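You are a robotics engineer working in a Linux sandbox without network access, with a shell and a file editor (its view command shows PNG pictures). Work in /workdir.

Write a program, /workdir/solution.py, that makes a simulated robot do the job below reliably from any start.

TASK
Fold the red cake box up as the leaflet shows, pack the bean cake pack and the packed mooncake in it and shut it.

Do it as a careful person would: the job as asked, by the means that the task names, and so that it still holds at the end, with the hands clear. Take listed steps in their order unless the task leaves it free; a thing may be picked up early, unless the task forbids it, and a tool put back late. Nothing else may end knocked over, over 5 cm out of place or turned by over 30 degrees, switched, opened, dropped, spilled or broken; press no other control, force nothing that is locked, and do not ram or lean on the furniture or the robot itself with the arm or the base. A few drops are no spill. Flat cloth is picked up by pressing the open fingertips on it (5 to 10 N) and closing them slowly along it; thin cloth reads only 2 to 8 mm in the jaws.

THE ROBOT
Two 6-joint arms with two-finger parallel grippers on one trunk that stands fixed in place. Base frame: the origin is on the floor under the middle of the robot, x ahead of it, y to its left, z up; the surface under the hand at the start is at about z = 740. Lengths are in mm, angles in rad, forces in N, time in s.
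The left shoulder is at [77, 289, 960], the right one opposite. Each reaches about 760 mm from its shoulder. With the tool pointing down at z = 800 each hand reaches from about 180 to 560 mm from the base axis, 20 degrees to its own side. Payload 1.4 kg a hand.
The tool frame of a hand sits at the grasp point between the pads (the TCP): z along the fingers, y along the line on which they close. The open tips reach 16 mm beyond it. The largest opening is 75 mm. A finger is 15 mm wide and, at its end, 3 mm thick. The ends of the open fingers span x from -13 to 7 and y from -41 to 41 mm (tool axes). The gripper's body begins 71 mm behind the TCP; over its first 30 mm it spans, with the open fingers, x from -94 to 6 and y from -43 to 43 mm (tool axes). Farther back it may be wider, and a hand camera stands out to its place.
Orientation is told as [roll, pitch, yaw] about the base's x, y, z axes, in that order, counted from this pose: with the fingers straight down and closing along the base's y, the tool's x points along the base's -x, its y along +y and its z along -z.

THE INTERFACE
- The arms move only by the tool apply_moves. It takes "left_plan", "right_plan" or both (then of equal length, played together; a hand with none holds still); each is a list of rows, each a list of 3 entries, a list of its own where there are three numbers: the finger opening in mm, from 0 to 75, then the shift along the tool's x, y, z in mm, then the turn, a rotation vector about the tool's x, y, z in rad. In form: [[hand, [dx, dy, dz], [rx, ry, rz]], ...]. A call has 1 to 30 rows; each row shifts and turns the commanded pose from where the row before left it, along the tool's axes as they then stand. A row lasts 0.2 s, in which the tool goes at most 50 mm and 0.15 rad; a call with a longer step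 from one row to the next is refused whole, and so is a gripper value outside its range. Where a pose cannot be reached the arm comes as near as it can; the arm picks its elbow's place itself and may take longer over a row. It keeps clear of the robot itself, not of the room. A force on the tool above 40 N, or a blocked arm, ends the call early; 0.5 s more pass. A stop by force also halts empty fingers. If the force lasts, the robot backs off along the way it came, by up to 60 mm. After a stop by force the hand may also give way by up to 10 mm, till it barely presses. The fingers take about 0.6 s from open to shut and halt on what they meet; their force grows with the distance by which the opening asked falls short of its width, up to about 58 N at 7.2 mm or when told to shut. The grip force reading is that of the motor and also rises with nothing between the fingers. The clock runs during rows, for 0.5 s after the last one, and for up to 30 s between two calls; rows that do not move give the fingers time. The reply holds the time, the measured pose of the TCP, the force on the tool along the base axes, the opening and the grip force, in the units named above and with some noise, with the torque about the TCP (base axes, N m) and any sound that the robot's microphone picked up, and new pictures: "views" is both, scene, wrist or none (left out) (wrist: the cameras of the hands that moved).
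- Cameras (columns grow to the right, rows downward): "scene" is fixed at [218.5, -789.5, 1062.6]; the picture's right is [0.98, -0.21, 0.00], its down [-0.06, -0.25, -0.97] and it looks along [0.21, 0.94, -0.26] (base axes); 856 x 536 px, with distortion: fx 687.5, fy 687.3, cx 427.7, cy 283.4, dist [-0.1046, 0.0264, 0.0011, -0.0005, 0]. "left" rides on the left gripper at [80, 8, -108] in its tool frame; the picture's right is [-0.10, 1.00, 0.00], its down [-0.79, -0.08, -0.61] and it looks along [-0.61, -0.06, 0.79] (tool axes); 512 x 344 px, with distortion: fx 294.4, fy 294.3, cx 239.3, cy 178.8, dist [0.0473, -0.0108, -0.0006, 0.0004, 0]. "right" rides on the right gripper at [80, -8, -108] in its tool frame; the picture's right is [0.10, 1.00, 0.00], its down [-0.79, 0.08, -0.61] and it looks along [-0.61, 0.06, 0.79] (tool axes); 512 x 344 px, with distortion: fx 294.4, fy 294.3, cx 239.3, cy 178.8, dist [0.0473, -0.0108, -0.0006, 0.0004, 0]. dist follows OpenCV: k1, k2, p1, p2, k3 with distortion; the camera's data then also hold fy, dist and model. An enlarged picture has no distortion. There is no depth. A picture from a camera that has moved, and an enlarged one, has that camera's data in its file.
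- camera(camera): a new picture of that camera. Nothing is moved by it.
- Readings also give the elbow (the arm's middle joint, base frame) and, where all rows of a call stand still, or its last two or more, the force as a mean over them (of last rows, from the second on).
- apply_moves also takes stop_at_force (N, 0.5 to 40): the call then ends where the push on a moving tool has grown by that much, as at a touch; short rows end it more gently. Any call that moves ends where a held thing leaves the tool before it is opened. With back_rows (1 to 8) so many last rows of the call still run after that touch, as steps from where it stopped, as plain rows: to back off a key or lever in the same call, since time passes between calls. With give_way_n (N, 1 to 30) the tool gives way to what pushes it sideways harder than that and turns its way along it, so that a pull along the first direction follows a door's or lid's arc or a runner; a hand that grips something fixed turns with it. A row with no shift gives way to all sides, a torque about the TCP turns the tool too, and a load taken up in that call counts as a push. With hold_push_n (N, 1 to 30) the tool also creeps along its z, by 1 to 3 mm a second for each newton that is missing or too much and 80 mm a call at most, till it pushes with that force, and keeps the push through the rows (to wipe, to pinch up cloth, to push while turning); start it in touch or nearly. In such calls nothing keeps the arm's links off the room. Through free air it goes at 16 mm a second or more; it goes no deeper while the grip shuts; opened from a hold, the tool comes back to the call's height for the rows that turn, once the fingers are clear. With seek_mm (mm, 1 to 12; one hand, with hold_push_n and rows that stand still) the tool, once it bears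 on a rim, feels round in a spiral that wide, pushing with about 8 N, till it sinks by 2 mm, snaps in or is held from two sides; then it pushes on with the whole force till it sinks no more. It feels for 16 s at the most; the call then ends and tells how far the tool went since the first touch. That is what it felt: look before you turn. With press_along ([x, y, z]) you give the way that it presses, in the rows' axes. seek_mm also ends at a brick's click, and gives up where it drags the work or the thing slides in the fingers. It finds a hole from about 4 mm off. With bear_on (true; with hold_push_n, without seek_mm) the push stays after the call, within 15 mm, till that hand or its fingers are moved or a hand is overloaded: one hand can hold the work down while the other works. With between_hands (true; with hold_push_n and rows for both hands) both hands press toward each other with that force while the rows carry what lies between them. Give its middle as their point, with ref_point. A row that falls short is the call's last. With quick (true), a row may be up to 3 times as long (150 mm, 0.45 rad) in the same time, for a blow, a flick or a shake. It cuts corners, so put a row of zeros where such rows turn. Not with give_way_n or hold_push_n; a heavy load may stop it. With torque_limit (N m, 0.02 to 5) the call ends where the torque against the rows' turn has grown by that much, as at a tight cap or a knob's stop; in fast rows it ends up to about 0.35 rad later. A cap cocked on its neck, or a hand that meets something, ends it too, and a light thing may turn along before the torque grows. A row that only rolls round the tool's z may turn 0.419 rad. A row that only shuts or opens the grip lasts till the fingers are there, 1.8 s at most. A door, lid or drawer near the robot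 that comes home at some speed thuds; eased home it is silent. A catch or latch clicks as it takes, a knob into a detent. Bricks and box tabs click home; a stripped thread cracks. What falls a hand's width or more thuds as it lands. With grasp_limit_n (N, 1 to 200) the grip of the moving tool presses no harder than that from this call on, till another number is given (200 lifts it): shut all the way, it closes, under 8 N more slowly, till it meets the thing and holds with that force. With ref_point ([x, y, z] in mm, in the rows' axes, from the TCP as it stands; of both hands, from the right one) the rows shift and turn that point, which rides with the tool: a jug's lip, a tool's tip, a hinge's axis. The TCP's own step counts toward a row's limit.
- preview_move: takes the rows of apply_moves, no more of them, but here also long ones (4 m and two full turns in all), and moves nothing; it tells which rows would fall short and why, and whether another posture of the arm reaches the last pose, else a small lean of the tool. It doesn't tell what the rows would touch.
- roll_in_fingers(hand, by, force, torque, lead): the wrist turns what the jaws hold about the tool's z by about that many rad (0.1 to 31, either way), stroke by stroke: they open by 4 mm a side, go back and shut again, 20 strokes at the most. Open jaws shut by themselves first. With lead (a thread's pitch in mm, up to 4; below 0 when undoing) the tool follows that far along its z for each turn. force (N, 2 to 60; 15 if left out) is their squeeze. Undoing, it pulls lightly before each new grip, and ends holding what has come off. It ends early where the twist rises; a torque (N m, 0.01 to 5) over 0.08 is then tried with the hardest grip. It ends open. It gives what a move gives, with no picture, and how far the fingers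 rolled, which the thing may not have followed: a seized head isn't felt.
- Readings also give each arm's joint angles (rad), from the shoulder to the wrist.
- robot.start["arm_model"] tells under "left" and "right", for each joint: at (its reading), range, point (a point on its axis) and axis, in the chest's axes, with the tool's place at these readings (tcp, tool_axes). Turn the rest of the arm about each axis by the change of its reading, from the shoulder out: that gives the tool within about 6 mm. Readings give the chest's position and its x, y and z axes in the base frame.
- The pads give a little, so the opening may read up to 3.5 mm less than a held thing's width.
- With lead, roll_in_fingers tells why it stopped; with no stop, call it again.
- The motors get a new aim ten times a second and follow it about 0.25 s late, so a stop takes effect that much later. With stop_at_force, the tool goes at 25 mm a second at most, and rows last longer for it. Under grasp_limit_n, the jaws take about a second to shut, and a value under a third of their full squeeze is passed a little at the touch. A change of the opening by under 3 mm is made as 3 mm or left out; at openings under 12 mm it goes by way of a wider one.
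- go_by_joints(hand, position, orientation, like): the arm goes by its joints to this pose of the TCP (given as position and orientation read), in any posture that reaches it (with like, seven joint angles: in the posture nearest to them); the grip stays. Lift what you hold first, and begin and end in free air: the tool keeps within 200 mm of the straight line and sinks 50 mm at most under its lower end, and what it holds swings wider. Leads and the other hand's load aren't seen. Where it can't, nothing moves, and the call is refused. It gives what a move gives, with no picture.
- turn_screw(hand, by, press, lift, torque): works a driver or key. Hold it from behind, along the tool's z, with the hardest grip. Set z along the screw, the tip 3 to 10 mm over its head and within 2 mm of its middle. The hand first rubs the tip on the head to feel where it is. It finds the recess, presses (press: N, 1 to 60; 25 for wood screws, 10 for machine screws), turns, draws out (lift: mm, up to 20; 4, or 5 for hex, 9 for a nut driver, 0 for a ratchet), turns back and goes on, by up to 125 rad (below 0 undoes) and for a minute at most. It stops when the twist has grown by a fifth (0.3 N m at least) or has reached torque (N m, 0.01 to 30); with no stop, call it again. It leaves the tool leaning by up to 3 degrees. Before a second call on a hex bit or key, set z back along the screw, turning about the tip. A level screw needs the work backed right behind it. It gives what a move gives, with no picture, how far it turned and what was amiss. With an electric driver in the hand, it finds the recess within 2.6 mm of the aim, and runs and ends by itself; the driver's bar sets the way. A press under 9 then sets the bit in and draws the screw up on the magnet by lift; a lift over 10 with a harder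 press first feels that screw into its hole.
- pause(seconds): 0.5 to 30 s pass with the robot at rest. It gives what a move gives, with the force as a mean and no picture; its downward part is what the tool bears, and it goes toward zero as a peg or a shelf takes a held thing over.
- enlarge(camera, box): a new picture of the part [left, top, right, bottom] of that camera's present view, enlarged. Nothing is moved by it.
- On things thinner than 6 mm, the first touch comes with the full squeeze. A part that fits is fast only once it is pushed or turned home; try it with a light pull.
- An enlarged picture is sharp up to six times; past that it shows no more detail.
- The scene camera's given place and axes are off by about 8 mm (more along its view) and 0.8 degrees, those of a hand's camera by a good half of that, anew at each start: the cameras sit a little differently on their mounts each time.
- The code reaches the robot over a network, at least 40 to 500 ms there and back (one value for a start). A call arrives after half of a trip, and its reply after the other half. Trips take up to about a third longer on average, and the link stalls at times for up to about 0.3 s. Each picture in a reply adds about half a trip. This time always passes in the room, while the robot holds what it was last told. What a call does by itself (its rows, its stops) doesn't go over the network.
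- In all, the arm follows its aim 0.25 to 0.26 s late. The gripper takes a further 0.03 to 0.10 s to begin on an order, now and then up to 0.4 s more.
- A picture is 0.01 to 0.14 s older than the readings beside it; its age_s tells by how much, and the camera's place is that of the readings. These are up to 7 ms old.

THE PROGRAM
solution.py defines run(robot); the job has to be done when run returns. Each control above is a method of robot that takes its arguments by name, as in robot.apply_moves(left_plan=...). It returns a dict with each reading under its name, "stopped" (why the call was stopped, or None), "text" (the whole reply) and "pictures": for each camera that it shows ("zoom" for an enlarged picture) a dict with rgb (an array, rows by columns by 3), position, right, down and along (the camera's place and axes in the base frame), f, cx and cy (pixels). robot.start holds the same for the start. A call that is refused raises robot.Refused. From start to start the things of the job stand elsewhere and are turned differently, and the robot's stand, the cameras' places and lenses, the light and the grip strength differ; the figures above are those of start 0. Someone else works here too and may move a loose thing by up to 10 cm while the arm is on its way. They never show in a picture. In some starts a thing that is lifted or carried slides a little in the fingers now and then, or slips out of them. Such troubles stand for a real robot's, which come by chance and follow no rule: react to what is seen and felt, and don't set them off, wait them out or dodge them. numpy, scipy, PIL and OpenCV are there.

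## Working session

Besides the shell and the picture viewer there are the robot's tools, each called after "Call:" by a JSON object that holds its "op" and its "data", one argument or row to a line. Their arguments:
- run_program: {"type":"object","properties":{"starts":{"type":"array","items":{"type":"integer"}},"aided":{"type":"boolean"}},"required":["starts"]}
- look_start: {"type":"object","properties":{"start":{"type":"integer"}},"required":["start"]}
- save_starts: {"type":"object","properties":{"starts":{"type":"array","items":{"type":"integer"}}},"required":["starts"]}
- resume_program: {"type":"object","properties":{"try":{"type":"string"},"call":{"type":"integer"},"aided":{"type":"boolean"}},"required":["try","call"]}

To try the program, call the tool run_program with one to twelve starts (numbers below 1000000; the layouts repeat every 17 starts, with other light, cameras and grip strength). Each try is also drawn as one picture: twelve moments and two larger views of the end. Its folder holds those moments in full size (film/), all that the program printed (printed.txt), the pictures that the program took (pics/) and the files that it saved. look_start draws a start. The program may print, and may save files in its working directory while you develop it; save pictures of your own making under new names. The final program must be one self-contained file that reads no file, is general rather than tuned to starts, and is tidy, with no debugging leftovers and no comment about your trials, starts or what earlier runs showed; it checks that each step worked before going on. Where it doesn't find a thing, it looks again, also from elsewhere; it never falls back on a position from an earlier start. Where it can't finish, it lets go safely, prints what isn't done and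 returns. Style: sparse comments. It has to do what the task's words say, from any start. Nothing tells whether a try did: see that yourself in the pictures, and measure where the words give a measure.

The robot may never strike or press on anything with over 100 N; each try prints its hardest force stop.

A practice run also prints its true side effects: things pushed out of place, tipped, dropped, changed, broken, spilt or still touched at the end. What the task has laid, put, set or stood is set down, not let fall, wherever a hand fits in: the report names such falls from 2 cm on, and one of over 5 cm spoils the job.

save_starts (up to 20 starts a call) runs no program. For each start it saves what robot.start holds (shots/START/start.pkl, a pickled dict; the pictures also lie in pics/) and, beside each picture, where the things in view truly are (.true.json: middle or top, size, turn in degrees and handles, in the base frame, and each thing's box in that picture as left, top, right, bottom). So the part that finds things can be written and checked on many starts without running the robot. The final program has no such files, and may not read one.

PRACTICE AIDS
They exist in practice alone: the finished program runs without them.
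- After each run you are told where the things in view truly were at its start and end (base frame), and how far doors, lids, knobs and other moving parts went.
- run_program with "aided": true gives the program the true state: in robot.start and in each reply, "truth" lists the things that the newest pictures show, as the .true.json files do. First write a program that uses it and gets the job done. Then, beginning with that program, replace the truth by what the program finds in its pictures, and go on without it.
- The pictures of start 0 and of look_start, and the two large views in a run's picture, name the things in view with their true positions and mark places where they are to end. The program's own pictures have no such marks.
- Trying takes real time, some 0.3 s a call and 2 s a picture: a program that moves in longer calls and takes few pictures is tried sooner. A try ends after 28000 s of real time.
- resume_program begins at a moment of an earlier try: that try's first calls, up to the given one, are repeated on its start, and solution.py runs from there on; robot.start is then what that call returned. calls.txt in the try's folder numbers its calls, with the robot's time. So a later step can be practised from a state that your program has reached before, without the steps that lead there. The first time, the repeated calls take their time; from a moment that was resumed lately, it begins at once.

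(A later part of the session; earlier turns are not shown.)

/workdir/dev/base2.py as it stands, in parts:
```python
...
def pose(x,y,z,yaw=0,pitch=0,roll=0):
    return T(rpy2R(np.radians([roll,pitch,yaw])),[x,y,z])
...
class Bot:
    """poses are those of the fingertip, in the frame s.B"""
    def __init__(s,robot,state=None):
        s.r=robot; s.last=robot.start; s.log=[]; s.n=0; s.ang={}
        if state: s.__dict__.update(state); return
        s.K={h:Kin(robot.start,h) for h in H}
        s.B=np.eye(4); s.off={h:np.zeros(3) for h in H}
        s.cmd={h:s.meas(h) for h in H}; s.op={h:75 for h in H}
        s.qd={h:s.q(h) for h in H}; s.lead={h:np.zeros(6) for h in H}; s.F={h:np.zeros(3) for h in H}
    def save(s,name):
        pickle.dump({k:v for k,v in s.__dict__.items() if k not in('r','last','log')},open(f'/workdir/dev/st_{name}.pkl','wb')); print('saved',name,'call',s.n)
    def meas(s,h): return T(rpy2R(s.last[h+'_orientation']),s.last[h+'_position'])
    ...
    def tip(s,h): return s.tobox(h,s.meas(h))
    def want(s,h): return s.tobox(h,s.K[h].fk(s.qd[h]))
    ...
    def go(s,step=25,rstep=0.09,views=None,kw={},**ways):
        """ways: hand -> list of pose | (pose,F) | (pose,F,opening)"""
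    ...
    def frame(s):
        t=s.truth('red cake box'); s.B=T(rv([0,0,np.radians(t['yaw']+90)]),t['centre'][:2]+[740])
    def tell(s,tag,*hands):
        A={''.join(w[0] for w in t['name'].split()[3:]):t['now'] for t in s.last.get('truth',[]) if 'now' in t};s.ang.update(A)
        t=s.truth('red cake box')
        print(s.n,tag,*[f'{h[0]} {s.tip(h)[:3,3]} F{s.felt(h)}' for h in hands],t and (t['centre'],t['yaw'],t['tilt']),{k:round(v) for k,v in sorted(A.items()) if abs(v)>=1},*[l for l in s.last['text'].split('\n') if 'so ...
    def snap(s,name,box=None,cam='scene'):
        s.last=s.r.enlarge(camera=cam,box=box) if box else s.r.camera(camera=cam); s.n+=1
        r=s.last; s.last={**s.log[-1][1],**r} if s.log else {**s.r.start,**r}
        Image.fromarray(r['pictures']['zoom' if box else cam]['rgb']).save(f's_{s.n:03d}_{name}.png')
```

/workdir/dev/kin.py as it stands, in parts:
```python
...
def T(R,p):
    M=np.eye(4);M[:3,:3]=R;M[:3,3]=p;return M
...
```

Call:
{"op": "run_program", "data": {
  "starts": [0],
  "aided": true
}}

```text
start 0: the program ran to its end; ended at 25 s after 17 calls; force stops 0; side effects: gift is still touched; picture: runs/007_start0/film.png
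truly, at the start (base frame, mm): red cake box middle [356.0, 134.0, 741.0], turned -89.0 degrees; bean cake pack middle [359.0, -225.0, 750.0], turned 109.0 degrees; red cake box inside top [360.0, 134.0, 743.0], turned -89.0 degrees; packed mooncake middle [267.0, -178.0, 751.0], turned 124.0 degrees; red cake box front wall middle [261.0, 132.0, 741.0], turned to 0.0 degrees (shut 90.0, open 0.0); red cake box right outer wall middle [359.0, 11.0, 741.0], turned to 0.0 degrees (shut 90.0, open 0.0); red cake box right front ear middle [264.0, 19.0, 741.0], turned to -0.0 degrees (shut 90.0, open 0.0); red cake box right wall top middle [360.0, -26.0, 741.0], turned to 0.0 degrees (shut 90.0, open 0.0); red cake box back wall middle [452.0, 136.0, 741.0], turned to -0.0 degrees (shut 90.0, open 0.0); red cake box left front ear middle [260.0, 244.0, 741.0], turned to -0.0 degrees (shut 90.0, open 0.0); red cake box right back ear middle [453.0, 23.0, 741.0], turned to 0.0 degrees (shut 90.0, open 0.0); red cake box left outer wall middle [354.0, 256.0, 741.0], turned to 0.0 degrees (shut 90.0, open 0.0); red cake box right inner wall middle [360.0, -63.0, 741.0], turned to 0.0 degrees (shut 90.0, open 0.0); red cake box left wall top middle [353.0, 294.0, 741.0], turned to 0.0 degrees (shut 90.0, open 0.0); red cake box left back ear middle [448.0, 248.0, 741.0], turned to 0.0 degrees (shut 90.0, open 0.0); red cake box lid middle [546.0, 138.0, 741.0], turned to -0.0 degrees (shut 90.0, open 0.0)
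truly, at the end (base frame, mm): red cake box middle [356.0, 134.0, 741.0], turned -89.0 degrees; bean cake pack middle [359.0, -225.0, 750.0], turned 109.0 degrees; red cake box inside top [360.0, 134.0, 743.0], turned -89.0 degrees; packed mooncake middle [267.0, -178.0, 751.0], turned 124.0 degrees; red cake box right inner wall middle [360.0, -63.0, 742.0], turned to 0.8 degrees (shut 90.0, open 0.0); red cake box left outer wall middle [354.0, 256.0, 742.0], turned to 0.0 degrees (shut 90.0, open 0.0); red cake box right wall top middle [360.0, -26.0, 742.0], turned to 0.6 degrees (shut 90.0, open 0.0); red cake box left wall top middle [353.0, 294.0, 742.0], turned to -0.0 degrees (shut 90.0, open 0.0); red cake box right outer wall middle [359.0, 11.0, 742.0], turned to 0.0 degrees (shut 90.0, open 0.0); red cake box left front ear middle [260.0, 244.0, 742.0], turned to 0.0 degrees (shut 90.0, open 0.0); red cake box left back ear middle [448.0, 248.0, 742.0], turned to 0.0 degrees (shut 90.0, open 0.0); red cake box front wall middle [261.0, 132.0, 741.0], turned to 0.0 degrees (shut 90.0, open 0.0); red cake box back wall middle [452.0, 136.0, 741.0], turned to 0.0 degrees (shut 90.0, open 0.0); red cake box left inner wall middle [352.0, 330.0, 742.0], turned to -0.0 degrees (shut 90.0, open 0.0); red cake box right front ear middle [265.0, 19.0, 742.0], turned to -0.0 degrees (shut 90.0, open 0.0); red cake box right back ear middle [453.0, 23.0, 741.0], turned to -0.0 degrees (shut 90.0, open 0.0)
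truly, parts that move: red cake box front wall turns from 90 (shut) to 0 (open) degrees: 0 at the start, 0 to 0 on the way, 0 at the end; red cake box right outer wall turns from 90 (shut) to 0 (open) degrees: 0 at the start, 0 to 5.5 on the way, 0 at the end; red cake box right front ear turns from 90 (shut) to 0 (open) degrees: -0 at the start, -0 to -0 on the way, -0 at the end; red cake box right wall top turns from 90 (shut) to 0 (open) degrees: 0 at the start, 0 to 3.2 on the way, 0.6 at the end; red cake box back wall turns from 90 (shut) to 0 (open) degrees: -0 at the start, -0 to -0 on the way, 0 at the end; red cake box left front ear turns from 90 (shut) to 0 (open) degrees: -0 at the start, -0 to -0 on the way, 0 at the end; red cake box right back ear turns from 90 (shut) to 0 (open) degrees: 0 at the start, 0 to 0 on the way, -0 at the end; red cake box left outer wall turns from 90 (shut) to 0 (open) degrees: 0 at the start, 0 to 0 on the way, 0 at the end
2 down l [-0.5 60.9  0.5] F[ -0.1   0.5 -13.1] r [  -2.9 -247.2   -0.1] F[-0.2  1.1 -4. ] ([356.0, 134.0, 741.0], -89.0, 0) {}
3 edge r [  -0.8 -230.2    0.1] F[-0.   1.5 -1. ] ([356.0, 134.0, 741.0], -89.0, 0) {}
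4 edge l [-0.5 60.9  0.5] F[ -0.1   0.5 -13.1] r [  -0.6 -227.1    0.6] F[ 0.1  3.7 -1.4] ([356.0, 134.0, 741.0], -89.0, 0) {}
5 a1 r [  -0.4 -227.5    1.1] F[0.1 1.8 3.5] ([356.0, 134.0, 741.0], -89.0, 0) {}
6 a3 r [  -0.2 -227.4    5.5] F[0.1 1.7 3.9] ([356.0, 134.0, 741.0], -89.0, 0) {'row': 2}
7 a6 r [  -0.1 -226.9   12.5] F[0.1 1.8 3.7] ([356.0, 134.0, 741.0], -89.0, 0) {'riw': 1, 'row': 3, 'rwt': 2}
8 a10 r [  -0.2 -225.7   22. ] F[0.1 1.7 3.4] ([356.0, 134.0, 741.0], -89.0, 0) {'riw': 3, 'row': 6, 'rwt': 3}
9 a15 r [   5.2 -213.5   37.1] F[-0.4  0.   3.2] ([356.0, 134.0, 741.0], -89.0, 0) {}
saved e1 call 10
11 b15 r [  -0.7 -204.7   33.5] F[0.4 0.3 0.5] ([356.0, 134.0, 741.0], -89.0, 0) {}
12 b30 r [  -1.3 -193.1   59.9] F[ 0.  -0.7  1.8] ([356.0, 134.0, 741.0], -89.0, 0) {}
13 b45 r [  -2.3 -173.2   84.9] F[ 0.1 -1.4  2.5] ([356.0, 134.0, 741.0], -89.0, 0) {}
14 b60 r [  -0.8 -146.9  106.7] F[-0.2 -0.9  0.8] ([356.0, 134.0, 741.0], -89.0, 0) {}
16 back r [  -0.2 -204.1   33.7] F[0.1 0.2 0. ] ([356.0, 134.0, 741.0], -89.0, 0) {}
```

```bash
cd /workdir; cat > solution.py <<'E'
import sys; sys.path.insert(0,'/workdir/dev')
from base2 import *
ZB=[250,200,570,400]
def run(robot):
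    b=Bot(robot); b.frame()
    RO=5
    b.go(left=(pose(0,60,40),None,0),right=(pose(0,-250,40,0,0,RO),None,0))
    b.go(left=[pose(0,60,3),(None,[0,0,-14])],right=[pose(0,-245,2,0,0,RO),(None,[0,0,-2])],step=10); b.tell('down','left','right')
    b.go(right=[(pose(0,-230,0,0,0,RO),[0,1.5,-2]),(None,[0,4,-2])],step=4); b.tell('edge','right')
    def arc(a,R=140,F=4): 
        a=np.radians(a); return pose(0,-88.2-R*np.cos(a),0+R*np.sin(a),0,0,RO),[0,F*np.cos(a),-F*np.sin(a)*.5]
    b.go(right=[arc(a) for a in (0,3,8,14,20)]); b.tell(f'a','right')
    b.snap('lift',ZB); b.tell(f'a','right')
    b.go(right=[pose(0,-260,40,0,0,RO),pose(0,-260,10,0,0,30)]); b.tell(f'off','right'); b.snap('off',ZB)
    b.go(right=[(pose(0,-240,0,0,0,30),[0,0,-2]),(pose(0,-215,0,0,0,30),[0,2,-2])],step=5); b.tell(f'under','right'); b.snap('under',ZB)
    b.save('e1')
    def arc2(a,R=120): 
        a=np.radians(a); return pose(0,-88.2-R*np.cos(a),1.5+R*np.sin(a),0,0,30)
    for a in (15,30,45,60):
        b.go(right=[arc2(a)],step=10); b.tell(f'b{a}','right')
    b.snap('60',ZB)
    b.go(right=[arc2(45),arc2(30),arc2(15)]); b.tell('back','right'); b.snap('back',ZB)
E
```

```text
(no output)
```

Call:
{"op": "run_program", "data": {
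  "starts": [0],
  "aided": true
}}

```text
start 0: the program ran to its end; ended at 27 s after 16 calls; force stops 0; side effects: gift is still touched; picture: runs/008_start0/film.png
truly, at the start (base frame, mm): red cake box middle [356.0, 134.0, 741.0], turned -89.0 degrees; bean cake pack middle [359.0, -225.0, 750.0], turned 109.0 degrees; red cake box inside top [360.0, 134.0, 743.0], turned -89.0 degrees; packed mooncake middle [267.0, -178.0, 751.0], turned 124.0 degrees; red cake box front wall middle [261.0, 132.0, 741.0], turned to 0.0 degrees (shut 90.0, open 0.0); red cake box right outer wall middle [359.0, 11.0, 741.0], turned to 0.0 degrees (shut 90.0, open 0.0); red cake box right front ear middle [264.0, 19.0, 741.0], turned to -0.0 degrees (shut 90.0, open 0.0); red cake box right wall top middle [360.0, -26.0, 741.0], turned to 0.0 degrees (shut 90.0, open 0.0); red cake box back wall middle [452.0, 136.0, 741.0], turned to -0.0 degrees (shut 90.0, open 0.0); red cake box left front ear middle [260.0, 244.0, 741.0], turned to -0.0 degrees (shut 90.0, open 0.0); red cake box right back ear middle [453.0, 23.0, 741.0], turned to 0.0 degrees (shut 90.0, open 0.0); red cake box left outer wall middle [354.0, 256.0, 741.0], turned to 0.0 degrees (shut 90.0, open 0.0); red cake box right inner wall middle [360.0, -63.0, 741.0], turned to 0.0 degrees (shut 90.0, open 0.0); red cake box left wall top middle [353.0, 294.0, 741.0], turned to 0.0 degrees (shut 90.0, open 0.0); red cake box left back ear middle [448.0, 248.0, 741.0], turned to 0.0 degrees (shut 90.0, open 0.0); red cake box lid middle [546.0, 138.0, 741.0], turned to -0.0 degrees (shut 90.0, open 0.0)
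truly, at the end (base frame, mm): red cake box middle [356.0, 134.0, 741.0], turned -89.0 degrees; bean cake pack middle [359.0, -225.0, 750.0], turned 109.0 degrees; red cake box inside top [360.0, 134.0, 743.0], turned -89.0 degrees; packed mooncake middle [267.0, -178.0, 751.0], turned 124.0 degrees; red cake box right inner wall middle [360.0, -62.0, 742.0], turned to 0.5 degrees (shut 90.0, open 0.0); red cake box left outer wall middle [354.0, 257.0, 742.0], turned to 0.0 degrees (shut 90.0, open 0.0); red cake box right wall top middle [359.0, -26.0, 742.0], turned to 0.3 degrees (shut 90.0, open 0.0); red cake box left wall top middle [353.0, 294.0, 742.0], turned to -0.0 degrees (shut 90.0, open 0.0); red cake box right outer wall middle [359.0, 12.0, 741.0], turned to -0.0 degrees (shut 90.0, open 0.0); red cake box left front ear middle [260.0, 245.0, 742.0], turned to 0.0 degrees (shut 90.0, open 0.0); red cake box left back ear middle [448.0, 248.0, 742.0], turned to 0.0 degrees (shut 90.0, open 0.0); red cake box front wall middle [261.0, 132.0, 742.0], turned to 0.0 degrees (shut 90.0, open 0.0); red cake box back wall middle [452.0, 136.0, 741.0], turned to 0.0 degrees (shut 90.0, open 0.0); red cake box left inner wall middle [353.0, 331.0, 742.0], turned to -0.0 degrees (shut 90.0, open 0.0); red cake box right front ear middle [264.0, 20.0, 742.0], turned to 0.0 degrees (shut 90.0, open 0.0); red cake box right back ear middle [453.0, 23.0, 742.0], turned to 0.0 degrees (shut 90.0, open 0.0)
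truly, parts that move: red cake box front wall turns from 90 (shut) to 0 (open) degrees: 0 at the start, 0 to 0 on the way, 0 at the end; red cake box right outer wall turns from 90 (shut) to 0 (open) degrees: 0 at the start, 0 to 0.5 on the way, -0 at the end; red cake box right front ear turns from 90 (shut) to 0 (open) degrees: -0 at the start, -0 to -0 on the way, 0 at the end; red cake box right wall top turns from 90 (shut) to 0 (open) degrees: 0 at the start, -0.3 to 0.3 on the way, 0.3 at the end; red cake box back wall turns from 90 (shut) to 0 (open) degrees: -0 at the start, -0 to -0 on the way, 0 at the end; red cake box left front ear turns from 90 (shut) to 0 (open) degrees: -0 at the start, -0 to -0 on the way, 0 at the end; red cake box right back ear turns from 90 (shut) to 0 (open) degrees: 0 at the start, 0 to 0 on the way, 0 at the end; red cake box left outer wall turns from 90 (shut) to 0 (open) degrees: 0 at the start, 0 to 0 on the way, 0 at the end
2 down l [-0.3 61.4  0.3] F[ -0.1   0.4 -14.7] r [  -1.8 -245.7    0.1] F[-0.3  0.7 -3.3] ([356.0, 134.0, 741.0], -89.0, 0) {}
3 edge r [  -2.7 -227.1    0.6] F[ 0.1  3.8 -1.9] ([356.0, 134.0, 741.0], -89.0, 0) {}
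4 a r [  -2.9 -213.1   48.2] F[0.7 2.3 2.4] ([356.0, 134.0, 741.0], -89.0, 0) {}
5 a r [  -2.9 -213.1   48.2] F[0.7 2.3 2.4] ([356.0, 134.0, 741.0], -89.0, 0) {}
6 off r [  -0.8 -260.4    9.6] F[0.3 0.  0.6] ([356.0, 134.0, 741.0], -89.0, 0) {}
8 under r [   1.  -226.4    0.7] F[-0.1  7.  -6.9] ([356.0, 134.0, 741.0], -89.0, 0) {}
saved e1 call 9
10 b15 r [  -5.9 -211.4   27.6] F[0.5 0.3 3.3] ([356.0, 134.0, 741.0], -89.0, 0) {}
11 b30 r [   0.2 -194.9   59.1] F[-0.2  0.1  1.2] ([356.0, 134.0, 741.0], -89.0, 0) {}
12 b45 r [   0.  -174.4   84.4] F[-0.2 -0.2  0.6] ([356.0, 134.0, 741.0], -89.0, 0) {}
13 b60 r [  -1.4 -148.   104.5] F[ 0.1 -0.5  0.3] ([356.0, 134.0, 741.0], -89.0, 0) {}
15 back r [  -0.7 -204.3   33.3] F[0.4 0.2 0.4] ([356.0, 134.0, 741.0], -89.0, 0) {}
```

```bash
cd /workdir; cat > solution.py <<'E'
import sys; sys.path.insert(0,'/workdir/dev')
from base2 import *
ZB=[340,340,460,415]
def run(robot):
    b=Bot(robot); b.frame()
    b.go(left=(pose(0,60,40),None,0),right=(pose(0,-250,40,0,0,10),None,0))
    b.go(left=[pose(0,60,3),(None,[0,0,-14])],step=10)
    for op,RO,PI,F in [(0,-10,0,3),(0,0,0,3),(0,10,0,3),(0,20,0,3),(0,30,0,3),(40,10,0,3),(40,20,0,3),(40,30,0,3),(40,45,0,3),(0,10,-15,3),(0,10,15,3),(40,20,-15,3),(40,20,15,3),(40,20,0,1.5),(40,20,0,6)]:
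        def P(v,z): return pose(0,v,z,0,PI,RO)@T(np.eye(3),[0,op/2+(1.5 if op else 0),0])
        b.go(right=[(b.want('right'),None,op),P(-250,25),P(-245,4),(P(-243,0),[0,0,-2])])
        b.go(right=[(P(-230,0),[0,1.5,-2]),(None,[0,F+1,-2])],step=4); t=b.tip('right')@T(np.eye(3),[0,-op/2-(1.5 if op else 0),0]); a0=b.ang.copy()
        b.go(right=[(P(-228,0),[0,F,0]),(P(-228,14),[0,F,.5])],step=4)
        A={t['name'][19:]:t['now'] for t in b.last['truth'] if 'now' in t and 'right' in t['name'] and 'ear' not in t['name']}
        t2=b.tip('right')@T(np.eye(3),[0,-op/2-(1.5 if op else 0),0])
        print(op,RO,PI,F,t[:3,3],t2[:3,3],A)
        b.go(right=[P(-250,14)])
E
```

```text
(no output)
```

Call:
{"op": "run_program", "data": {
  "starts": [0],
  "aided": true
}}

```text
start 0: the program crashed; ended at 68 s after 36 calls; force stops 1, the hardest at 40 N; side effects: none; picture: runs/009_start0/film.png
truly, at the start (base frame, mm): red cake box middle [356.0, 134.0, 741.0], turned -89.0 degrees; bean cake pack middle [359.0, -225.0, 750.0], turned 109.0 degrees; red cake box inside top [360.0, 134.0, 743.0], turned -89.0 degrees; packed mooncake middle [267.0, -178.0, 751.0], turned 124.0 degrees; red cake box front wall middle [261.0, 132.0, 741.0], turned to 0.0 degrees (shut 90.0, open 0.0); red cake box right outer wall middle [359.0, 11.0, 741.0], turned to 0.0 degrees (shut 90.0, open 0.0); red cake box right front ear middle [264.0, 19.0, 741.0], turned to -0.0 degrees (shut 90.0, open 0.0); red cake box right wall top middle [360.0, -26.0, 741.0], turned to 0.0 degrees (shut 90.0, open 0.0); red cake box back wall middle [452.0, 136.0, 741.0], turned to -0.0 degrees (shut 90.0, open 0.0); red cake box left front ear middle [260.0,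 244.0, 741.0], turned to -0.0 degrees (shut 90.0, open 0.0); red cake box right back ear middle [453.0, 23.0, 741.0], turned to 0.0 degrees (shut 90.0, open 0.0); red cake box left outer wall middle [354.0, 256.0, 741.0], turned to 0.0 degrees (shut 90.0, open 0.0); red cake box right inner wall middle [360.0, -63.0, 741.0], turned to 0.0 degrees (shut 90.0, open 0.0); red cake box left wall top middle [353.0, 294.0, 741.0], turned to 0.0 degrees (shut 90.0, open 0.0); red cake box left back ear middle [448.0, 248.0, 741.0], turned to 0.0 degrees (shut 90.0, open 0.0); red cake box lid middle [546.0, 138.0, 741.0], turned to -0.0 degrees (shut 90.0, open 0.0)
truly, at the end (base frame, mm): red cake box middle [356.0, 135.0, 741.0], turned -89.0 degrees; bean cake pack middle [359.0, -225.0, 750.0], turned 109.0 degrees; red cake box inside top [360.0, 135.0, 743.0], turned -89.0 degrees; packed mooncake middle [267.0, -178.0, 751.0], turned 124.0 degrees; red cake box right inner wall middle [360.0, -62.0, 743.0], turned to 1.1 degrees (shut 90.0, open 0.0); red cake box left outer wall middle [354.0, 257.0, 742.0], turned to 0.0 degrees (shut 90.0, open 0.0); red cake box right wall top middle [359.0, -25.0, 742.0], turned to 1.0 degrees (shut 90.0, open 0.0); red cake box left wall top middle [353.0, 295.0, 742.0], turned to -0.0 degrees (shut 90.0, open 0.0); red cake box left front ear middle [260.0, 245.0, 742.0], turned to 0.0 degrees (shut 90.0, open 0.0); red cake box left back ear middle [448.0, 249.0, 742.0], turned to 0.0 degrees (shut 90.0, open 0.0); red cake box front wall middle [261.0, 133.0, 742.0], turned to 0.0 degrees (shut 90.0, open 0.0); red cake box right outer wall middle [359.0, 12.0, 741.0], turned to -0.0 degrees (shut 90.0, open 0.0); red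 cake box back wall middle [452.0, 137.0, 741.0], turned to 0.0 degrees (shut 90.0, open 0.0); red cake box left inner wall middle [353.0, 331.0, 742.0], turned to -0.0 degrees (shut 90.0, open 0.0); red cake box right front ear middle [264.0, 20.0, 742.0], turned to 0.0 degrees (shut 90.0, open 0.0); red cake box right back ear middle [453.0, 24.0, 742.0], turned to 0.0 degrees (shut 90.0, open 0.0)
truly, parts that move: red cake box front wall turns from 90 (shut) to 0 (open) degrees: 0 at the start, 0 to 0 on the way, 0 at the end; red cake box right outer wall turns from 90 (shut) to 0 (open) degrees: 0 at the start, 0 to 4.1 on the way, -0 at the end; red cake box right front ear turns from 90 (shut) to 0 (open) degrees: -0 at the start, -0 to -0 on the way, 0 at the end; red cake box right wall top turns from 90 (shut) to 0 (open) degrees: 0 at the start, 0 to 2.8 on the way, 1 at the end; red cake box back wall turns from 90 (shut) to 0 (open) degrees: -0 at the start, -0 to -0 on the way, 0 at the end; red cake box left front ear turns from 90 (shut) to 0 (open) degrees: -0 at the start, -0 to -0 on the way, 0 at the end; red cake box right back ear turns from 90 (shut) to 0 (open) degrees: 0 at the start, 0 to 0 on the way, 0 at the end; red cake box left outer wall turns from 90 (shut) to 0 (open) degrees: 0 at the start, 0 to 0 on the way, 0 at the end
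0 -10 0 3 [  -1.9 -228.     0.5] [  -1.5 -227.6   13. ] {'inner wall': 1.9, 'wall top': 2.1, 'outer wall': 2.6}
0 0 0 3 [  -2.2 -227.6    0.3] [  -1.9 -226.8   13.4] {'inner wall': 2.6, 'wall top': 2.8, 'outer wall': 3.6}
0 10 0 3 [  -1.9 -227.1    0.4] [  -1.5 -226.4   12.9] {'inner wall': 1.6, 'wall top': 1.9, 'outer wall': 3.8}
0 20 0 3 [   1.9 -226.9    0.6] [   2.3 -226.2   12.8] {'inner wall': 1.5, 'wall top': 1.8, 'outer wall': 3.7}
0 30 0 3 [  -1.5 -227.2    0.9] [  -1.1 -226.4   13. ] {'inner wall': 1.5, 'wall top': 1.8, 'outer wall': 3.6}
40 10 0 3 [  -0.2 -225.7    0.4] [   0.2 -225.    13.7] {'inner wall': 1.8, 'wall top': 2.1, 'outer wall': 4.1}
40 20 0 3 [   2.2 -225.6    0.7] [   2.5 -224.8   14. ] {'inner wall': 1.7, 'wall top': 2.0, 'outer wall': 4.1}
40 30 0 3 [   2.6 -225.9    0.7] [   3.1 -225.5   13.9] {'inner wall': 1.6, 'wall top': 1.8, 'outer wall': 3.4}
Traceback (most recent call last):
  File "solution.py", line 11, in run
    b.go(right=[(P(-230,0),[0,1.5,-2]),(None,[0,F+1,-2])],step=4); t=b.tip('right')@T(np.eye(3),[0,-op/2-(1.5 if op else 0),0]); a0=b.ang.copy()
    ~~~~^^^^^^^^^^^^^^^^^^^^^^^^^^^^^^^^^^^^^^^^^^^^^^^^^^^^^^^^^
  File "/workdir/dev/base2.py", line 78, in go
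    return s.run(paths,views,**kw)
           ~~~~~^^^^^^^^^^^^^^^^^^
  File "/workdir/dev/base2.py", line 57, in run
    if bad: raise Short(bad)
            ^^^^^^^^^^^^^^^^
base2.Short: ['stopped in row 5 (right hand): the force on the tool passed its limit at 40 N (the readings are from after the stop); the commanded pose is now the measured one']
```

```bash
cd /workdir; ls runs/009_start0/film; tail -3 runs/009_start0/calls.txt
```

```text
00_0s.png
01_6s.png
02_12s.png
03_22s.png
04_28s.png
05_34s.png
06_39s.png
07_44s.png
08_50s.png
09_61s.png
10_66s.png
11_68s.png
34 64.1 s apply_moves
35 66.1 s apply_moves
36 67.9 s apply_moves
```

View /workdir/runs/009_start0/film.png

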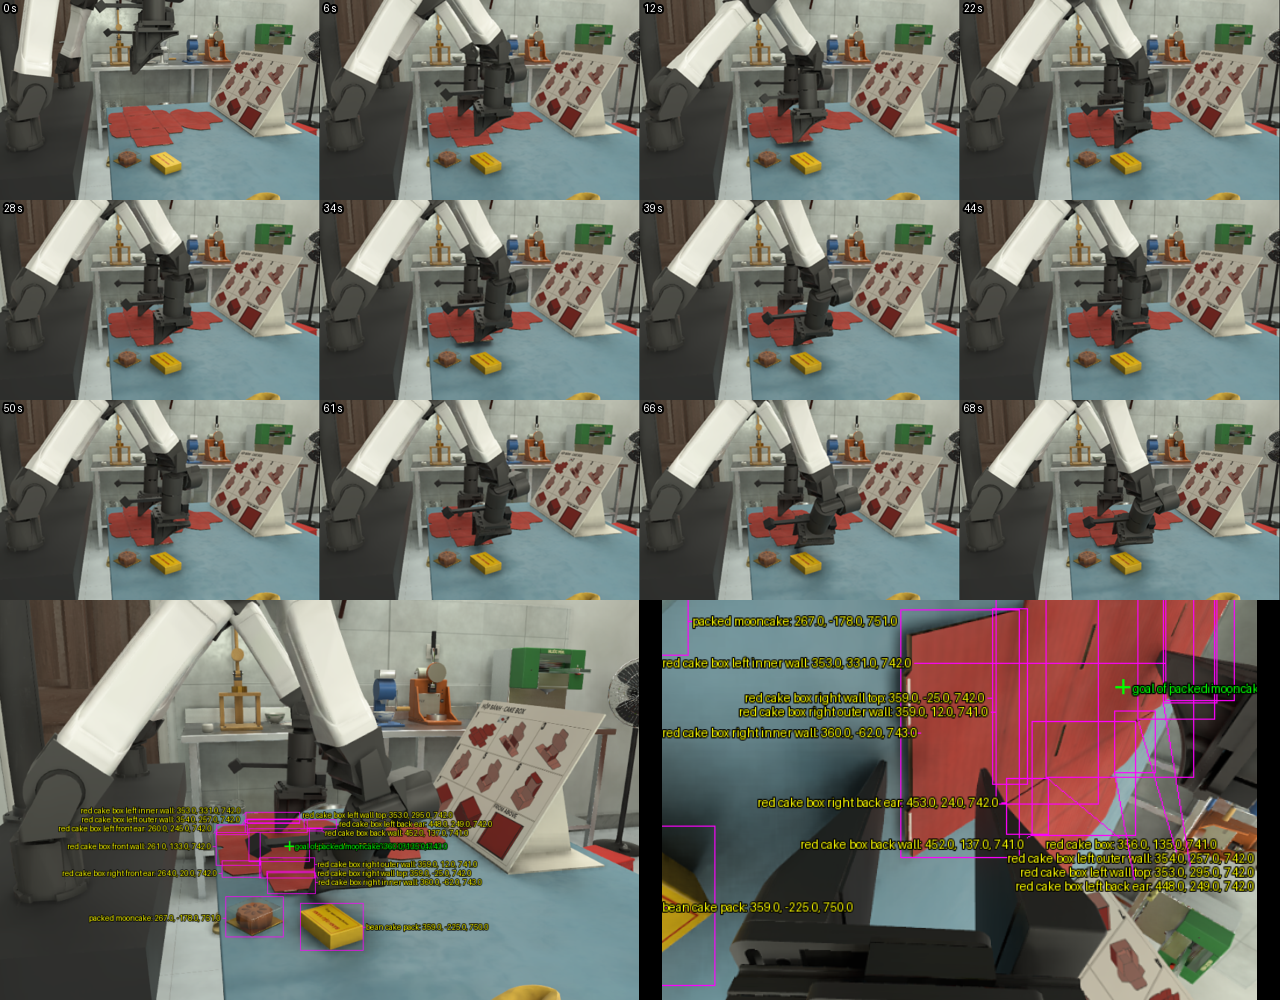

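```bash
cd /workdir; cat > solution.py <<'E'
import sys; sys.path.insert(0,'/workdir/dev')
from base2 import *
ZB=[250,200,570,400]
def run(robot):
    b=Bot(robot); b.frame()
    RO=10
    b.go(left=(pose(0,60,40),None,0),right=(pose(0,-250,40,0,0,RO),None,0))
    b.go(left=[pose(0,60,3),(None,[0,0,-14])],right=[pose(0,-245,2,0,0,RO),(None,[0,0,-2])],step=10)
    def arc(a,R=139,F=3,ro=RO): 
        a=np.radians(a); return pose(0,-88.2-R*np.cos(a),0+R*np.sin(a),0,0,ro),[0,F*np.cos(a),-F*np.sin(a)+.5]
    for k in range(3):
        b.go(right=[(pose(0,-245,0,0,0,RO),[0,0,-2]),(pose(0,-230,0,0,0,RO),[0,1.5,-2]),(None,[0,4,-2])],step=4); b.tell('edge','right')
        b.go(right=[arc(a) for a in (0,3,6,9,12)],step=4); b.tell(f'a12','right')
        b.go(right=[arc(a,137) for a in (15,20,25)],step=4); b.tell(f'a25','right')
        b.go(right=[arc(a,134) for a in (30,35,40)],step=4); b.tell(f'a40','right')
        b.snap('lift',ZB)
        if b.ang.get('row',0)>10: break
        b.go(right=[pose(0,-250,50,0,0,RO),pose(0,-250,10,0,0,RO)])
    b.go(right=[pose(0,-260,80,0,0,RO),pose(0,-260,10,0,0,30)]); b.tell(f'off','right'); b.snap('off',ZB)
    b.go(right=[pose(0,-240,3,0,0,30),pose(0,-205,3,0,0,30)],step=10); b.tell(f'under','right'); b.snap('under',ZB)
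    b.save('e1')
    def arc2(a,R=110): 
        a=np.radians(a); return pose(0,-88.2-R*np.cos(a),1.5+R*np.sin(a),0,0,30)
    for a in (15,30,45,60):
        b.go(right=[arc2(a)],step=10); b.tell(f'b{a}','right')
    b.snap('60',ZB)
    b.go(right=[arc2(45),arc2(30),arc2(15),arc2(3)]); b.tell('back','right'); b.snap('back',ZB)
E
```

```text
(no output)
```

Call:
{"op": "run_program", "data": {
  "starts": [0],
  "aided": true
}}

```text
start 0: the program ran to its end; ended at 59 s after 30 calls; force stops 0; side effects: gift is still touched; gift right inner is still touched; picture: runs/010_start0/film.png
truly, at the start (base frame, mm): red cake box middle [356.0, 134.0, 741.0], turned -89.0 degrees; bean cake pack middle [359.0, -225.0, 750.0], turned 109.0 degrees; red cake box inside top [360.0, 134.0, 743.0], turned -89.0 degrees; packed mooncake middle [267.0, -178.0, 751.0], turned 124.0 degrees; red cake box front wall middle [261.0, 132.0, 741.0], turned to 0.0 degrees (shut 90.0, open 0.0); red cake box right outer wall middle [359.0, 11.0, 741.0], turned to 0.0 degrees (shut 90.0, open 0.0); red cake box right front ear middle [264.0, 19.0, 741.0], turned to -0.0 degrees (shut 90.0, open 0.0); red cake box right wall top middle [360.0, -26.0, 741.0], turned to 0.0 degrees (shut 90.0, open 0.0); red cake box back wall middle [452.0, 136.0, 741.0], turned to -0.0 degrees (shut 90.0, open 0.0); red cake box left front ear middle [260.0, 244.0, 741.0], turned to -0.0 degrees (shut 90.0, open 0.0); red cake box right back ear middle [453.0, 23.0, 741.0], turned to 0.0 degrees (shut 90.0, open 0.0); red cake box left outer wall middle [354.0, 256.0, 741.0], turned to 0.0 degrees (shut 90.0, open 0.0); red cake box right inner wall middle [360.0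, -63.0, 741.0], turned to 0.0 degrees (shut 90.0, open 0.0); red cake box left wall top middle [353.0, 294.0, 741.0], turned to 0.0 degrees (shut 90.0, open 0.0); red cake box left back ear middle [448.0, 248.0, 741.0], turned to 0.0 degrees (shut 90.0, open 0.0); red cake box lid middle [546.0, 138.0, 741.0], turned to -0.0 degrees (shut 90.0, open 0.0)
truly, at the end (base frame, mm): red cake box middle [357.0, 136.0, 741.0], turned -89.0 degrees; bean cake pack middle [359.0, -225.0, 750.0], turned 109.0 degrees; red cake box inside top [361.0, 136.0, 743.0], turned -89.0 degrees; packed mooncake middle [267.0, -178.0, 751.0], turned 124.0 degrees; red cake box right inner wall middle [360.0, -50.0, 782.0], turned to 5.2 degrees (shut 90.0, open 0.0); red cake box right wall top middle [359.0, -21.0, 759.0], turned to 19.0 degrees (shut 90.0, open 0.0); red cake box left outer wall middle [354.0, 259.0, 742.0], turned to 0.0 degrees (shut 90.0, open 0.0); red cake box right outer wall middle [359.0, 15.0, 750.0], turned to 13.6 degrees (shut 90.0, open 0.0); red cake box left wall top middle [354.0, 296.0, 742.0], turned to -0.0 degrees (shut 90.0, open 0.0); red cake box left front ear middle [260.0, 247.0, 742.0], turned to 0.0 degrees (shut 90.0, open 0.0); red cake box left back ear middle [449.0, 251.0, 742.0], turned to 0.0 degrees (shut 90.0, open 0.0); red cake box front wall middle [261.0, 135.0, 742.0], turned to 0.0 degrees (shut 90.0, open 0.0); red cake box back wall middle [452.0, 138.0, 742.0], turned to 0.0 degrees (shut 90.0, open 0.0); red cake box left inner wall middle [353.0, 333.0, 742.0], turned to -0.0 degrees (shut 90.0, open 0.0); red cake box right front ear middle [264.0, 22.0, 742.0], turned to 0.0 degrees (shut 90.0, open 0.0); red cake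 box right back ear middle [453.0, 26.0, 742.0], turned to 0.0 degrees (shut 90.0, open 0.0)
truly, parts that move: red cake box front wall turns from 90 (shut) to 0 (open) degrees: 0 at the start, 0 to 0 on the way, 0 at the end; red cake box right outer wall turns from 90 (shut) to 0 (open) degrees: 0 at the start, 0 to 32.1 on the way, 13.6 at the end; red cake box right front ear turns from 90 (shut) to 0 (open) degrees: -0 at the start, -0 to -0 on the way, 0 at the end; red cake box right wall top turns from 90 (shut) to 0 (open) degrees: 0 at the start, 0 to 37.3 on the way, 19 at the end; red cake box back wall turns from 90 (shut) to 0 (open) degrees: -0 at the start, -0 to -0 on the way, 0 at the end; red cake box left front ear turns from 90 (shut) to 0 (open) degrees: -0 at the start, -0 to -0 on the way, 0 at the end; red cake box right back ear turns from 90 (shut) to 0 (open) degrees: 0 at the start, 0 to 0 on the way, 0 at the end; red cake box left outer wall turns from 90 (shut) to 0 (open) degrees: 0 at the start, 0 to 0 on the way, 0 at the end
3 edge r [  -3.1 -227.2    0.3] F[ 0.2  3.7 -1. ] ([356.0, 134.0, 741.0], -89.0, 0) {}
4 a12 r [  -2.4 -224.3   27.4] F[0.4 2.4 2.8] ([356.0, 134.0, 741.0], -89.0, 0) {'riw': 4, 'row': 6, 'rwt': 5}
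5 a25 r [   3.8 -201.1   57.4] F[-0.2 -0.2  3.5] ([356.0, 134.0, 741.0], -89.0, 0) {}
6 a40 r [   1.5 -180.7   83.5] F[ 0.1 -0.7  2.8] ([356.0, 134.0, 741.0], -89.0, 0) {}
9 edge r [  -3.  -227.3    0.4] F[ 0.2  3.6 -1.1] ([356.0, 134.0, 741.0], -89.0, 0) {}
10 a12 r [  -2.3 -216.5   30. ] F[0.6 0.9 2.8] ([356.0, 134.0, 741.0], -89.0, 0) {}
11 a25 r [   4.2 -200.7   58.6] F[-0.1  0.2  1.1] ([356.0, 134.0, 741.0], -89.0, 0) {}
12 a40 r [   3.2 -179.1   88.3] F[-0.  -0.2  0.3] ([356.0, 134.0, 741.0], -89.0, 0) {}
15 edge r [  -4.4 -227.2    0.8] F[ 0.4  3.6 -1.5] ([356.0, 134.0, 741.0], -89.0, 0) {}
16 a12 r [  -2.7 -224.2   27.8] F[0.4 2.2 3.3] ([356.0, 134.0, 741.0], -89.0, 0) {'riw': 4, 'row': 7, 'rwt': 5}
17 a25 r [  -2.6 -214.3   55.7] F[0.4 2.2 2.9] ([356.0, 134.0, 741.0], -89.0, 0) {'riw': 10, 'row': 13, 'rwt': 11}
18 a40 r [  -2.2 -195.2   83.7] F[0.3 2.4 1.7] ([356.0, 134.0, 741.0], -89.0, 0) {'riw': 14, 'row': 23, 'rwt': 16}
20 off r [  -0.4 -259.8   12.1] F[ 0.3 -0.   0.6] ([356.0, 134.0, 741.0], -89.0, 0) {'row': 4, 'rwt': 1}
22 under r [  -2.8 -224.5    0.7] F[ 0.1  7.1 -5.7] ([357.0, 134.0, 741.0], -89.0, 0) {'riw': -1, 'row': 3, 'rwt': 1}
saved e1 call 23
24 b15 r [  -3.  -221.9   18.5] F[-0.1  6.8  0.1] ([357.0, 135.0, 741.0], -89.0, 0) {'row': 8, 'rwt': 4}
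25 b30 r [  -3.4 -208.7   47.5] F[-0.1  5.8  0.9] ([357.0, 136.0, 741.0], -89.0, 0) {'riw': 13, 'row': 8, 'rwt': 16}
26 b45 r [  -2.9 -178.3   75.6] F[0.1 2.4 1.5] ([357.0, 136.0, 741.0], -89.0, 0) {'riw': 16, 'row': 15, 'rwt': 36}
27 b60 r [  -2.2 -151.1   93.6] F[0.  1.1 1.3] ([357.0, 136.0, 741.0], -89.0, 0) {'riw': 14, 'row': 32, 'rwt': 37}
29 back r [  -1.9 -200.1    9.1] F[0.4 0.2 1.3] ([357.0, 136.0, 741.0], -89.0, 0) {'riw': 5, 'row': 14, 'rwt': 19}
```

```bash
cd /workdir; python3 - <<'E'
s=open('dev/base2.py').read()
s=s.replace("if state: s.__dict__.update(state); return","if state:\n            s.__dict__.update(pickle.load(open(f'/workdir/dev/st_{state}.pkl','rb'))); return")
s=s.replace("pickle.dump({k:v for k,v in s.__dict__.items() if k not in('r','last','log')}","s.last={k:v for k,v in s.last.items() if k!='pictures'}\n        pickle.dump({k:v for k,v in s.__dict__.items() if k not in('r','log')}")
s=s.replace("""        s.last=s.r.enlarge(camera=cam,box=box) if box else s.r.camera(camera=cam); s.n+=1
        r=s.last; s.last={**s.log[-1][1],**r} if s.log else {**s.r.start,**r}""","""        r=s.r.enlarge(camera=cam,box=box) if box else s.r.camera(camera=cam); s.n+=1
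        s.last={**s.last,**r}""")
open('dev/base2.py','w').write(s)
E
cat > solution.py <<'E'
import sys; sys.path.insert(0,'/workdir/dev')
from base2 import *
ZB=[250,200,570,400]
def run(robot):
    b=Bot(robot,'e1')
    def arc2(a,R=110,ro=30): 
        a=np.radians(a); return pose(0,-87-R*np.cos(a),1.5+R*np.sin(a),0,0,ro)
    for a in (15,30,45,60): b.go(right=[arc2(a)],step=10)
    b.go(right=[arc2(45),arc2(30),arc2(15),arc2(3,110,45),arc2(5,62,45)]); b.tell('back','right')
    for top in (60,90,110,130,150):
        b.go(right=[arc2(a,58,45) for a in range(20,top+1,10)],step=10); b.tell(f'top{top}','right'); b.snap('top',ZB)
        b.go(right=[arc2(a,62,45) for a in range(top,9,-20)]); b.tell('back','right')
    for i in range(2):
        b.last=robot.pause(seconds=15); b.tell('pause')
E
```

```text
(no output)
```

Call:
{"op": "resume_program", "data": {
  "try": "010_start0",
  "call": 23,
  "aided": true
}}

```text
start 0: the program ran to its end; ended at 128 s after 22 calls; force stops 0; side effects: gift is still touched; picture: runs/011_start0/film.png
truly, at the start (base frame, mm): red cake box middle [356.0, 134.0, 741.0], turned -89.0 degrees; bean cake pack middle [359.0, -225.0, 750.0], turned 109.0 degrees; red cake box inside top [360.0, 134.0, 743.0], turned -89.0 degrees; packed mooncake middle [267.0, -178.0, 751.0], turned 124.0 degrees; red cake box front wall middle [261.0, 132.0, 741.0], turned to 0.0 degrees (shut 90.0, open 0.0); red cake box right outer wall middle [359.0, 11.0, 741.0], turned to 0.0 degrees (shut 90.0, open 0.0); red cake box right front ear middle [264.0, 19.0, 741.0], turned to -0.0 degrees (shut 90.0, open 0.0); red cake box right wall top middle [360.0, -26.0, 741.0], turned to 0.0 degrees (shut 90.0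, open 0.0); red cake box back wall middle [452.0, 136.0, 741.0], turned to -0.0 degrees (shut 90.0, open 0.0); red cake box left front ear middle [260.0, 244.0, 741.0], turned to -0.0 degrees (shut 90.0, open 0.0); red cake box right back ear middle [453.0, 23.0, 741.0], turned to 0.0 degrees (shut 90.0, open 0.0); red cake box left outer wall middle [354.0, 256.0, 741.0], turned to 0.0 degrees (shut 90.0, open 0.0); red cake box right inner wall middle [360.0, -63.0, 741.0], turned to 0.0 degrees (shut 90.0, open 0.0); red cake box left wall top middle [353.0, 294.0, 741.0], turned to 0.0 degrees (shut 90.0, open 0.0); red cake box left back ear middle [448.0, 248.0, 741.0], turned to 0.0 degrees (shut 90.0, open 0.0); red cake box lid middle [546.0, 138.0, 741.0], turned to -0.0 degrees (shut 90.0, open 0.0)
truly, at the end (base frame, mm): red cake box middle [356.0, 137.0, 741.0], turned -89.0 degrees; bean cake pack middle [359.0, -225.0, 750.0], turned 109.0 degrees; red cake box inside top [360.0, 137.0, 743.0], turned -89.0 degrees; packed mooncake middle [267.0, -178.0, 751.0], turned 124.0 degrees; red cake box left outer wall middle [355.0, 259.0, 742.0], turned to 0.0 degrees (shut 90.0, open 0.0); red cake box right outer wall middle [358.0, 40.0, 775.0], turned to 74.9 degrees (shut 90.0, open 0.0); red cake box right wall top middle [358.0, 31.0, 811.0], turned to 12.3 degrees (shut 90.0, open 0.0); red cake box left wall top middle [354.0, 297.0, 742.0], turned to -0.0 degrees (shut 90.0, open 0.0); red cake box right inner wall middle [358.0, 31.0, 847.0], turned to 2.7 degrees (shut 90.0, open 0.0); red cake box left front ear middle [260.0, 248.0, 742.0], turned to 0.0 degrees (shut 90.0, open 0.0); red cake box right front ear middle [264.0, 23.0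, 742.0], turned to 0.0 degrees (shut 90.0, open 0.0); red cake box left back ear middle [449.0, 251.0, 742.0], turned to 0.0 degrees (shut 90.0, open 0.0); red cake box front wall middle [261.0, 135.0, 741.0], turned to 0.0 degrees (shut 90.0, open 0.0); red cake box right back ear middle [452.0, 26.0, 742.0], turned to 0.0 degrees (shut 90.0, open 0.0); red cake box back wall middle [452.0, 138.0, 741.0], turned to 0.0 degrees (shut 90.0, open 0.0); red cake box left inner wall middle [353.0, 334.0, 742.0], turned to -0.0 degrees (shut 90.0, open 0.0)
truly, parts that move: red cake box front wall turns from 90 (shut) to 0 (open) degrees: 0 at the start, 0 to 0 on the way, 0 at the end; red cake box right outer wall turns from 90 (shut) to 0 (open) degrees: 0 at the start, 0 to 139.5 on the way, 74.9 at the end; red cake box right front ear turns from 90 (shut) to 0 (open) degrees: -0 at the start, -0 to -0 on the way, 0 at the end; red cake box right wall top turns from 90 (shut) to 0 (open) degrees: 0 at the start, 0 to 36.9 on the way, 12.3 at the end; red cake box back wall turns from 90 (shut) to 0 (open) degrees: -0 at the start, -0 to -0 on the way, 0 at the end; red cake box left front ear turns from 90 (shut) to 0 (open) degrees: -0 at the start, -0 to -0 on the way, 0 at the end; red cake box right back ear turns from 90 (shut) to 0 (open) degrees: 0 at the start, 0 to 0 on the way, 0 at the end; red cake box left outer wall turns from 90 (shut) to 0 (open) degrees: 0 at the start, 0 to 0 on the way, 0 at the end
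28 back r [  -1.8 -151.5    8.2] F[ 0.7  3.4 -2.4] ([356.0, 137.0, 741.0], -89.0, 0) {'riw': 13, 'row': 15, 'rwt': 32}
29 top60 r [  -1.3 -122.8   47.4] F[ 0.1  2.7 -0.7] ([356.0, 137.0, 741.0], -89.0, 0) {'riw': 5, 'row': 51, 'rwt': 16}
31 back r [  -0.3 -146.7   24.8] F[ 0.  -0.2  0.7] ([356.0, 137.0, 741.0], -89.0, 0) {'riw': 7, 'row': 31, 'rwt': 21}
32 top90 r [ -3.3 -93.2  57.1] F[ 0.4  3.  -1. ] ([356.0, 137.0, 741.0], -89.0, 0) {'riw': 5, 'row': 81, 'rwt': 16}
34 back r [   0.4 -147.8   18.3] F[ 0.7  1.1 -0.9] ([356.0, 137.0, 741.0], -89.0, 0) {'riw': 11, 'row': 23, 'rwt': 28}
35 top110 r [ -2.9 -71.   55.2] F[ 0.7  2.7 -1.1] ([356.0, 137.0, 741.0], -89.0, 0) {'riw': 5, 'row': 104, 'rwt': 16}
37 back r [  -2.2 -148.2   13.5] F[ 0.6 -0.5  1.2] ([356.0, 137.0, 741.0], -89.0, 0) {'riw': 5, 'row': 52, 'rwt': 16}
38 top130 r [ -3.1 -52.9  48. ] F[ 0.6  2.6 -1.4] ([356.0, 137.0, 741.0], -89.0, 0) {'riw': 5, 'row': 125, 'rwt': 16}
40 back r [  -2.3 -148.    14. ] F[ 0.9 -0.1  0.9] ([356.0, 137.0, 741.0], -89.0, 0) {'riw': 5, 'row': 64, 'rwt': 16}
41 top150 r [ -3.8 -41.6  39.3] F[ 1.3  5.7 -4. ] ([356.0, 137.0, 741.0], -89.0, 0) {'riw': 1, 'row': 140, 'rwt': 8}
43 back r [  -3.7 -147.9   13.6] F[ 0.7 -1.4  2.1] ([356.0, 137.0, 741.0], -89.0, 0) {'riw': 3, 'row': 75, 'rwt': 12}
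43 pause ([356.0, 137.0, 741.0], -89.0, 0) {'riw': 3, 'row': 75, 'rwt': 12}
43 pause ([356.0, 137.0, 741.0], -89.0, 0) {'riw': 3, 'row': 75, 'rwt': 12}
```

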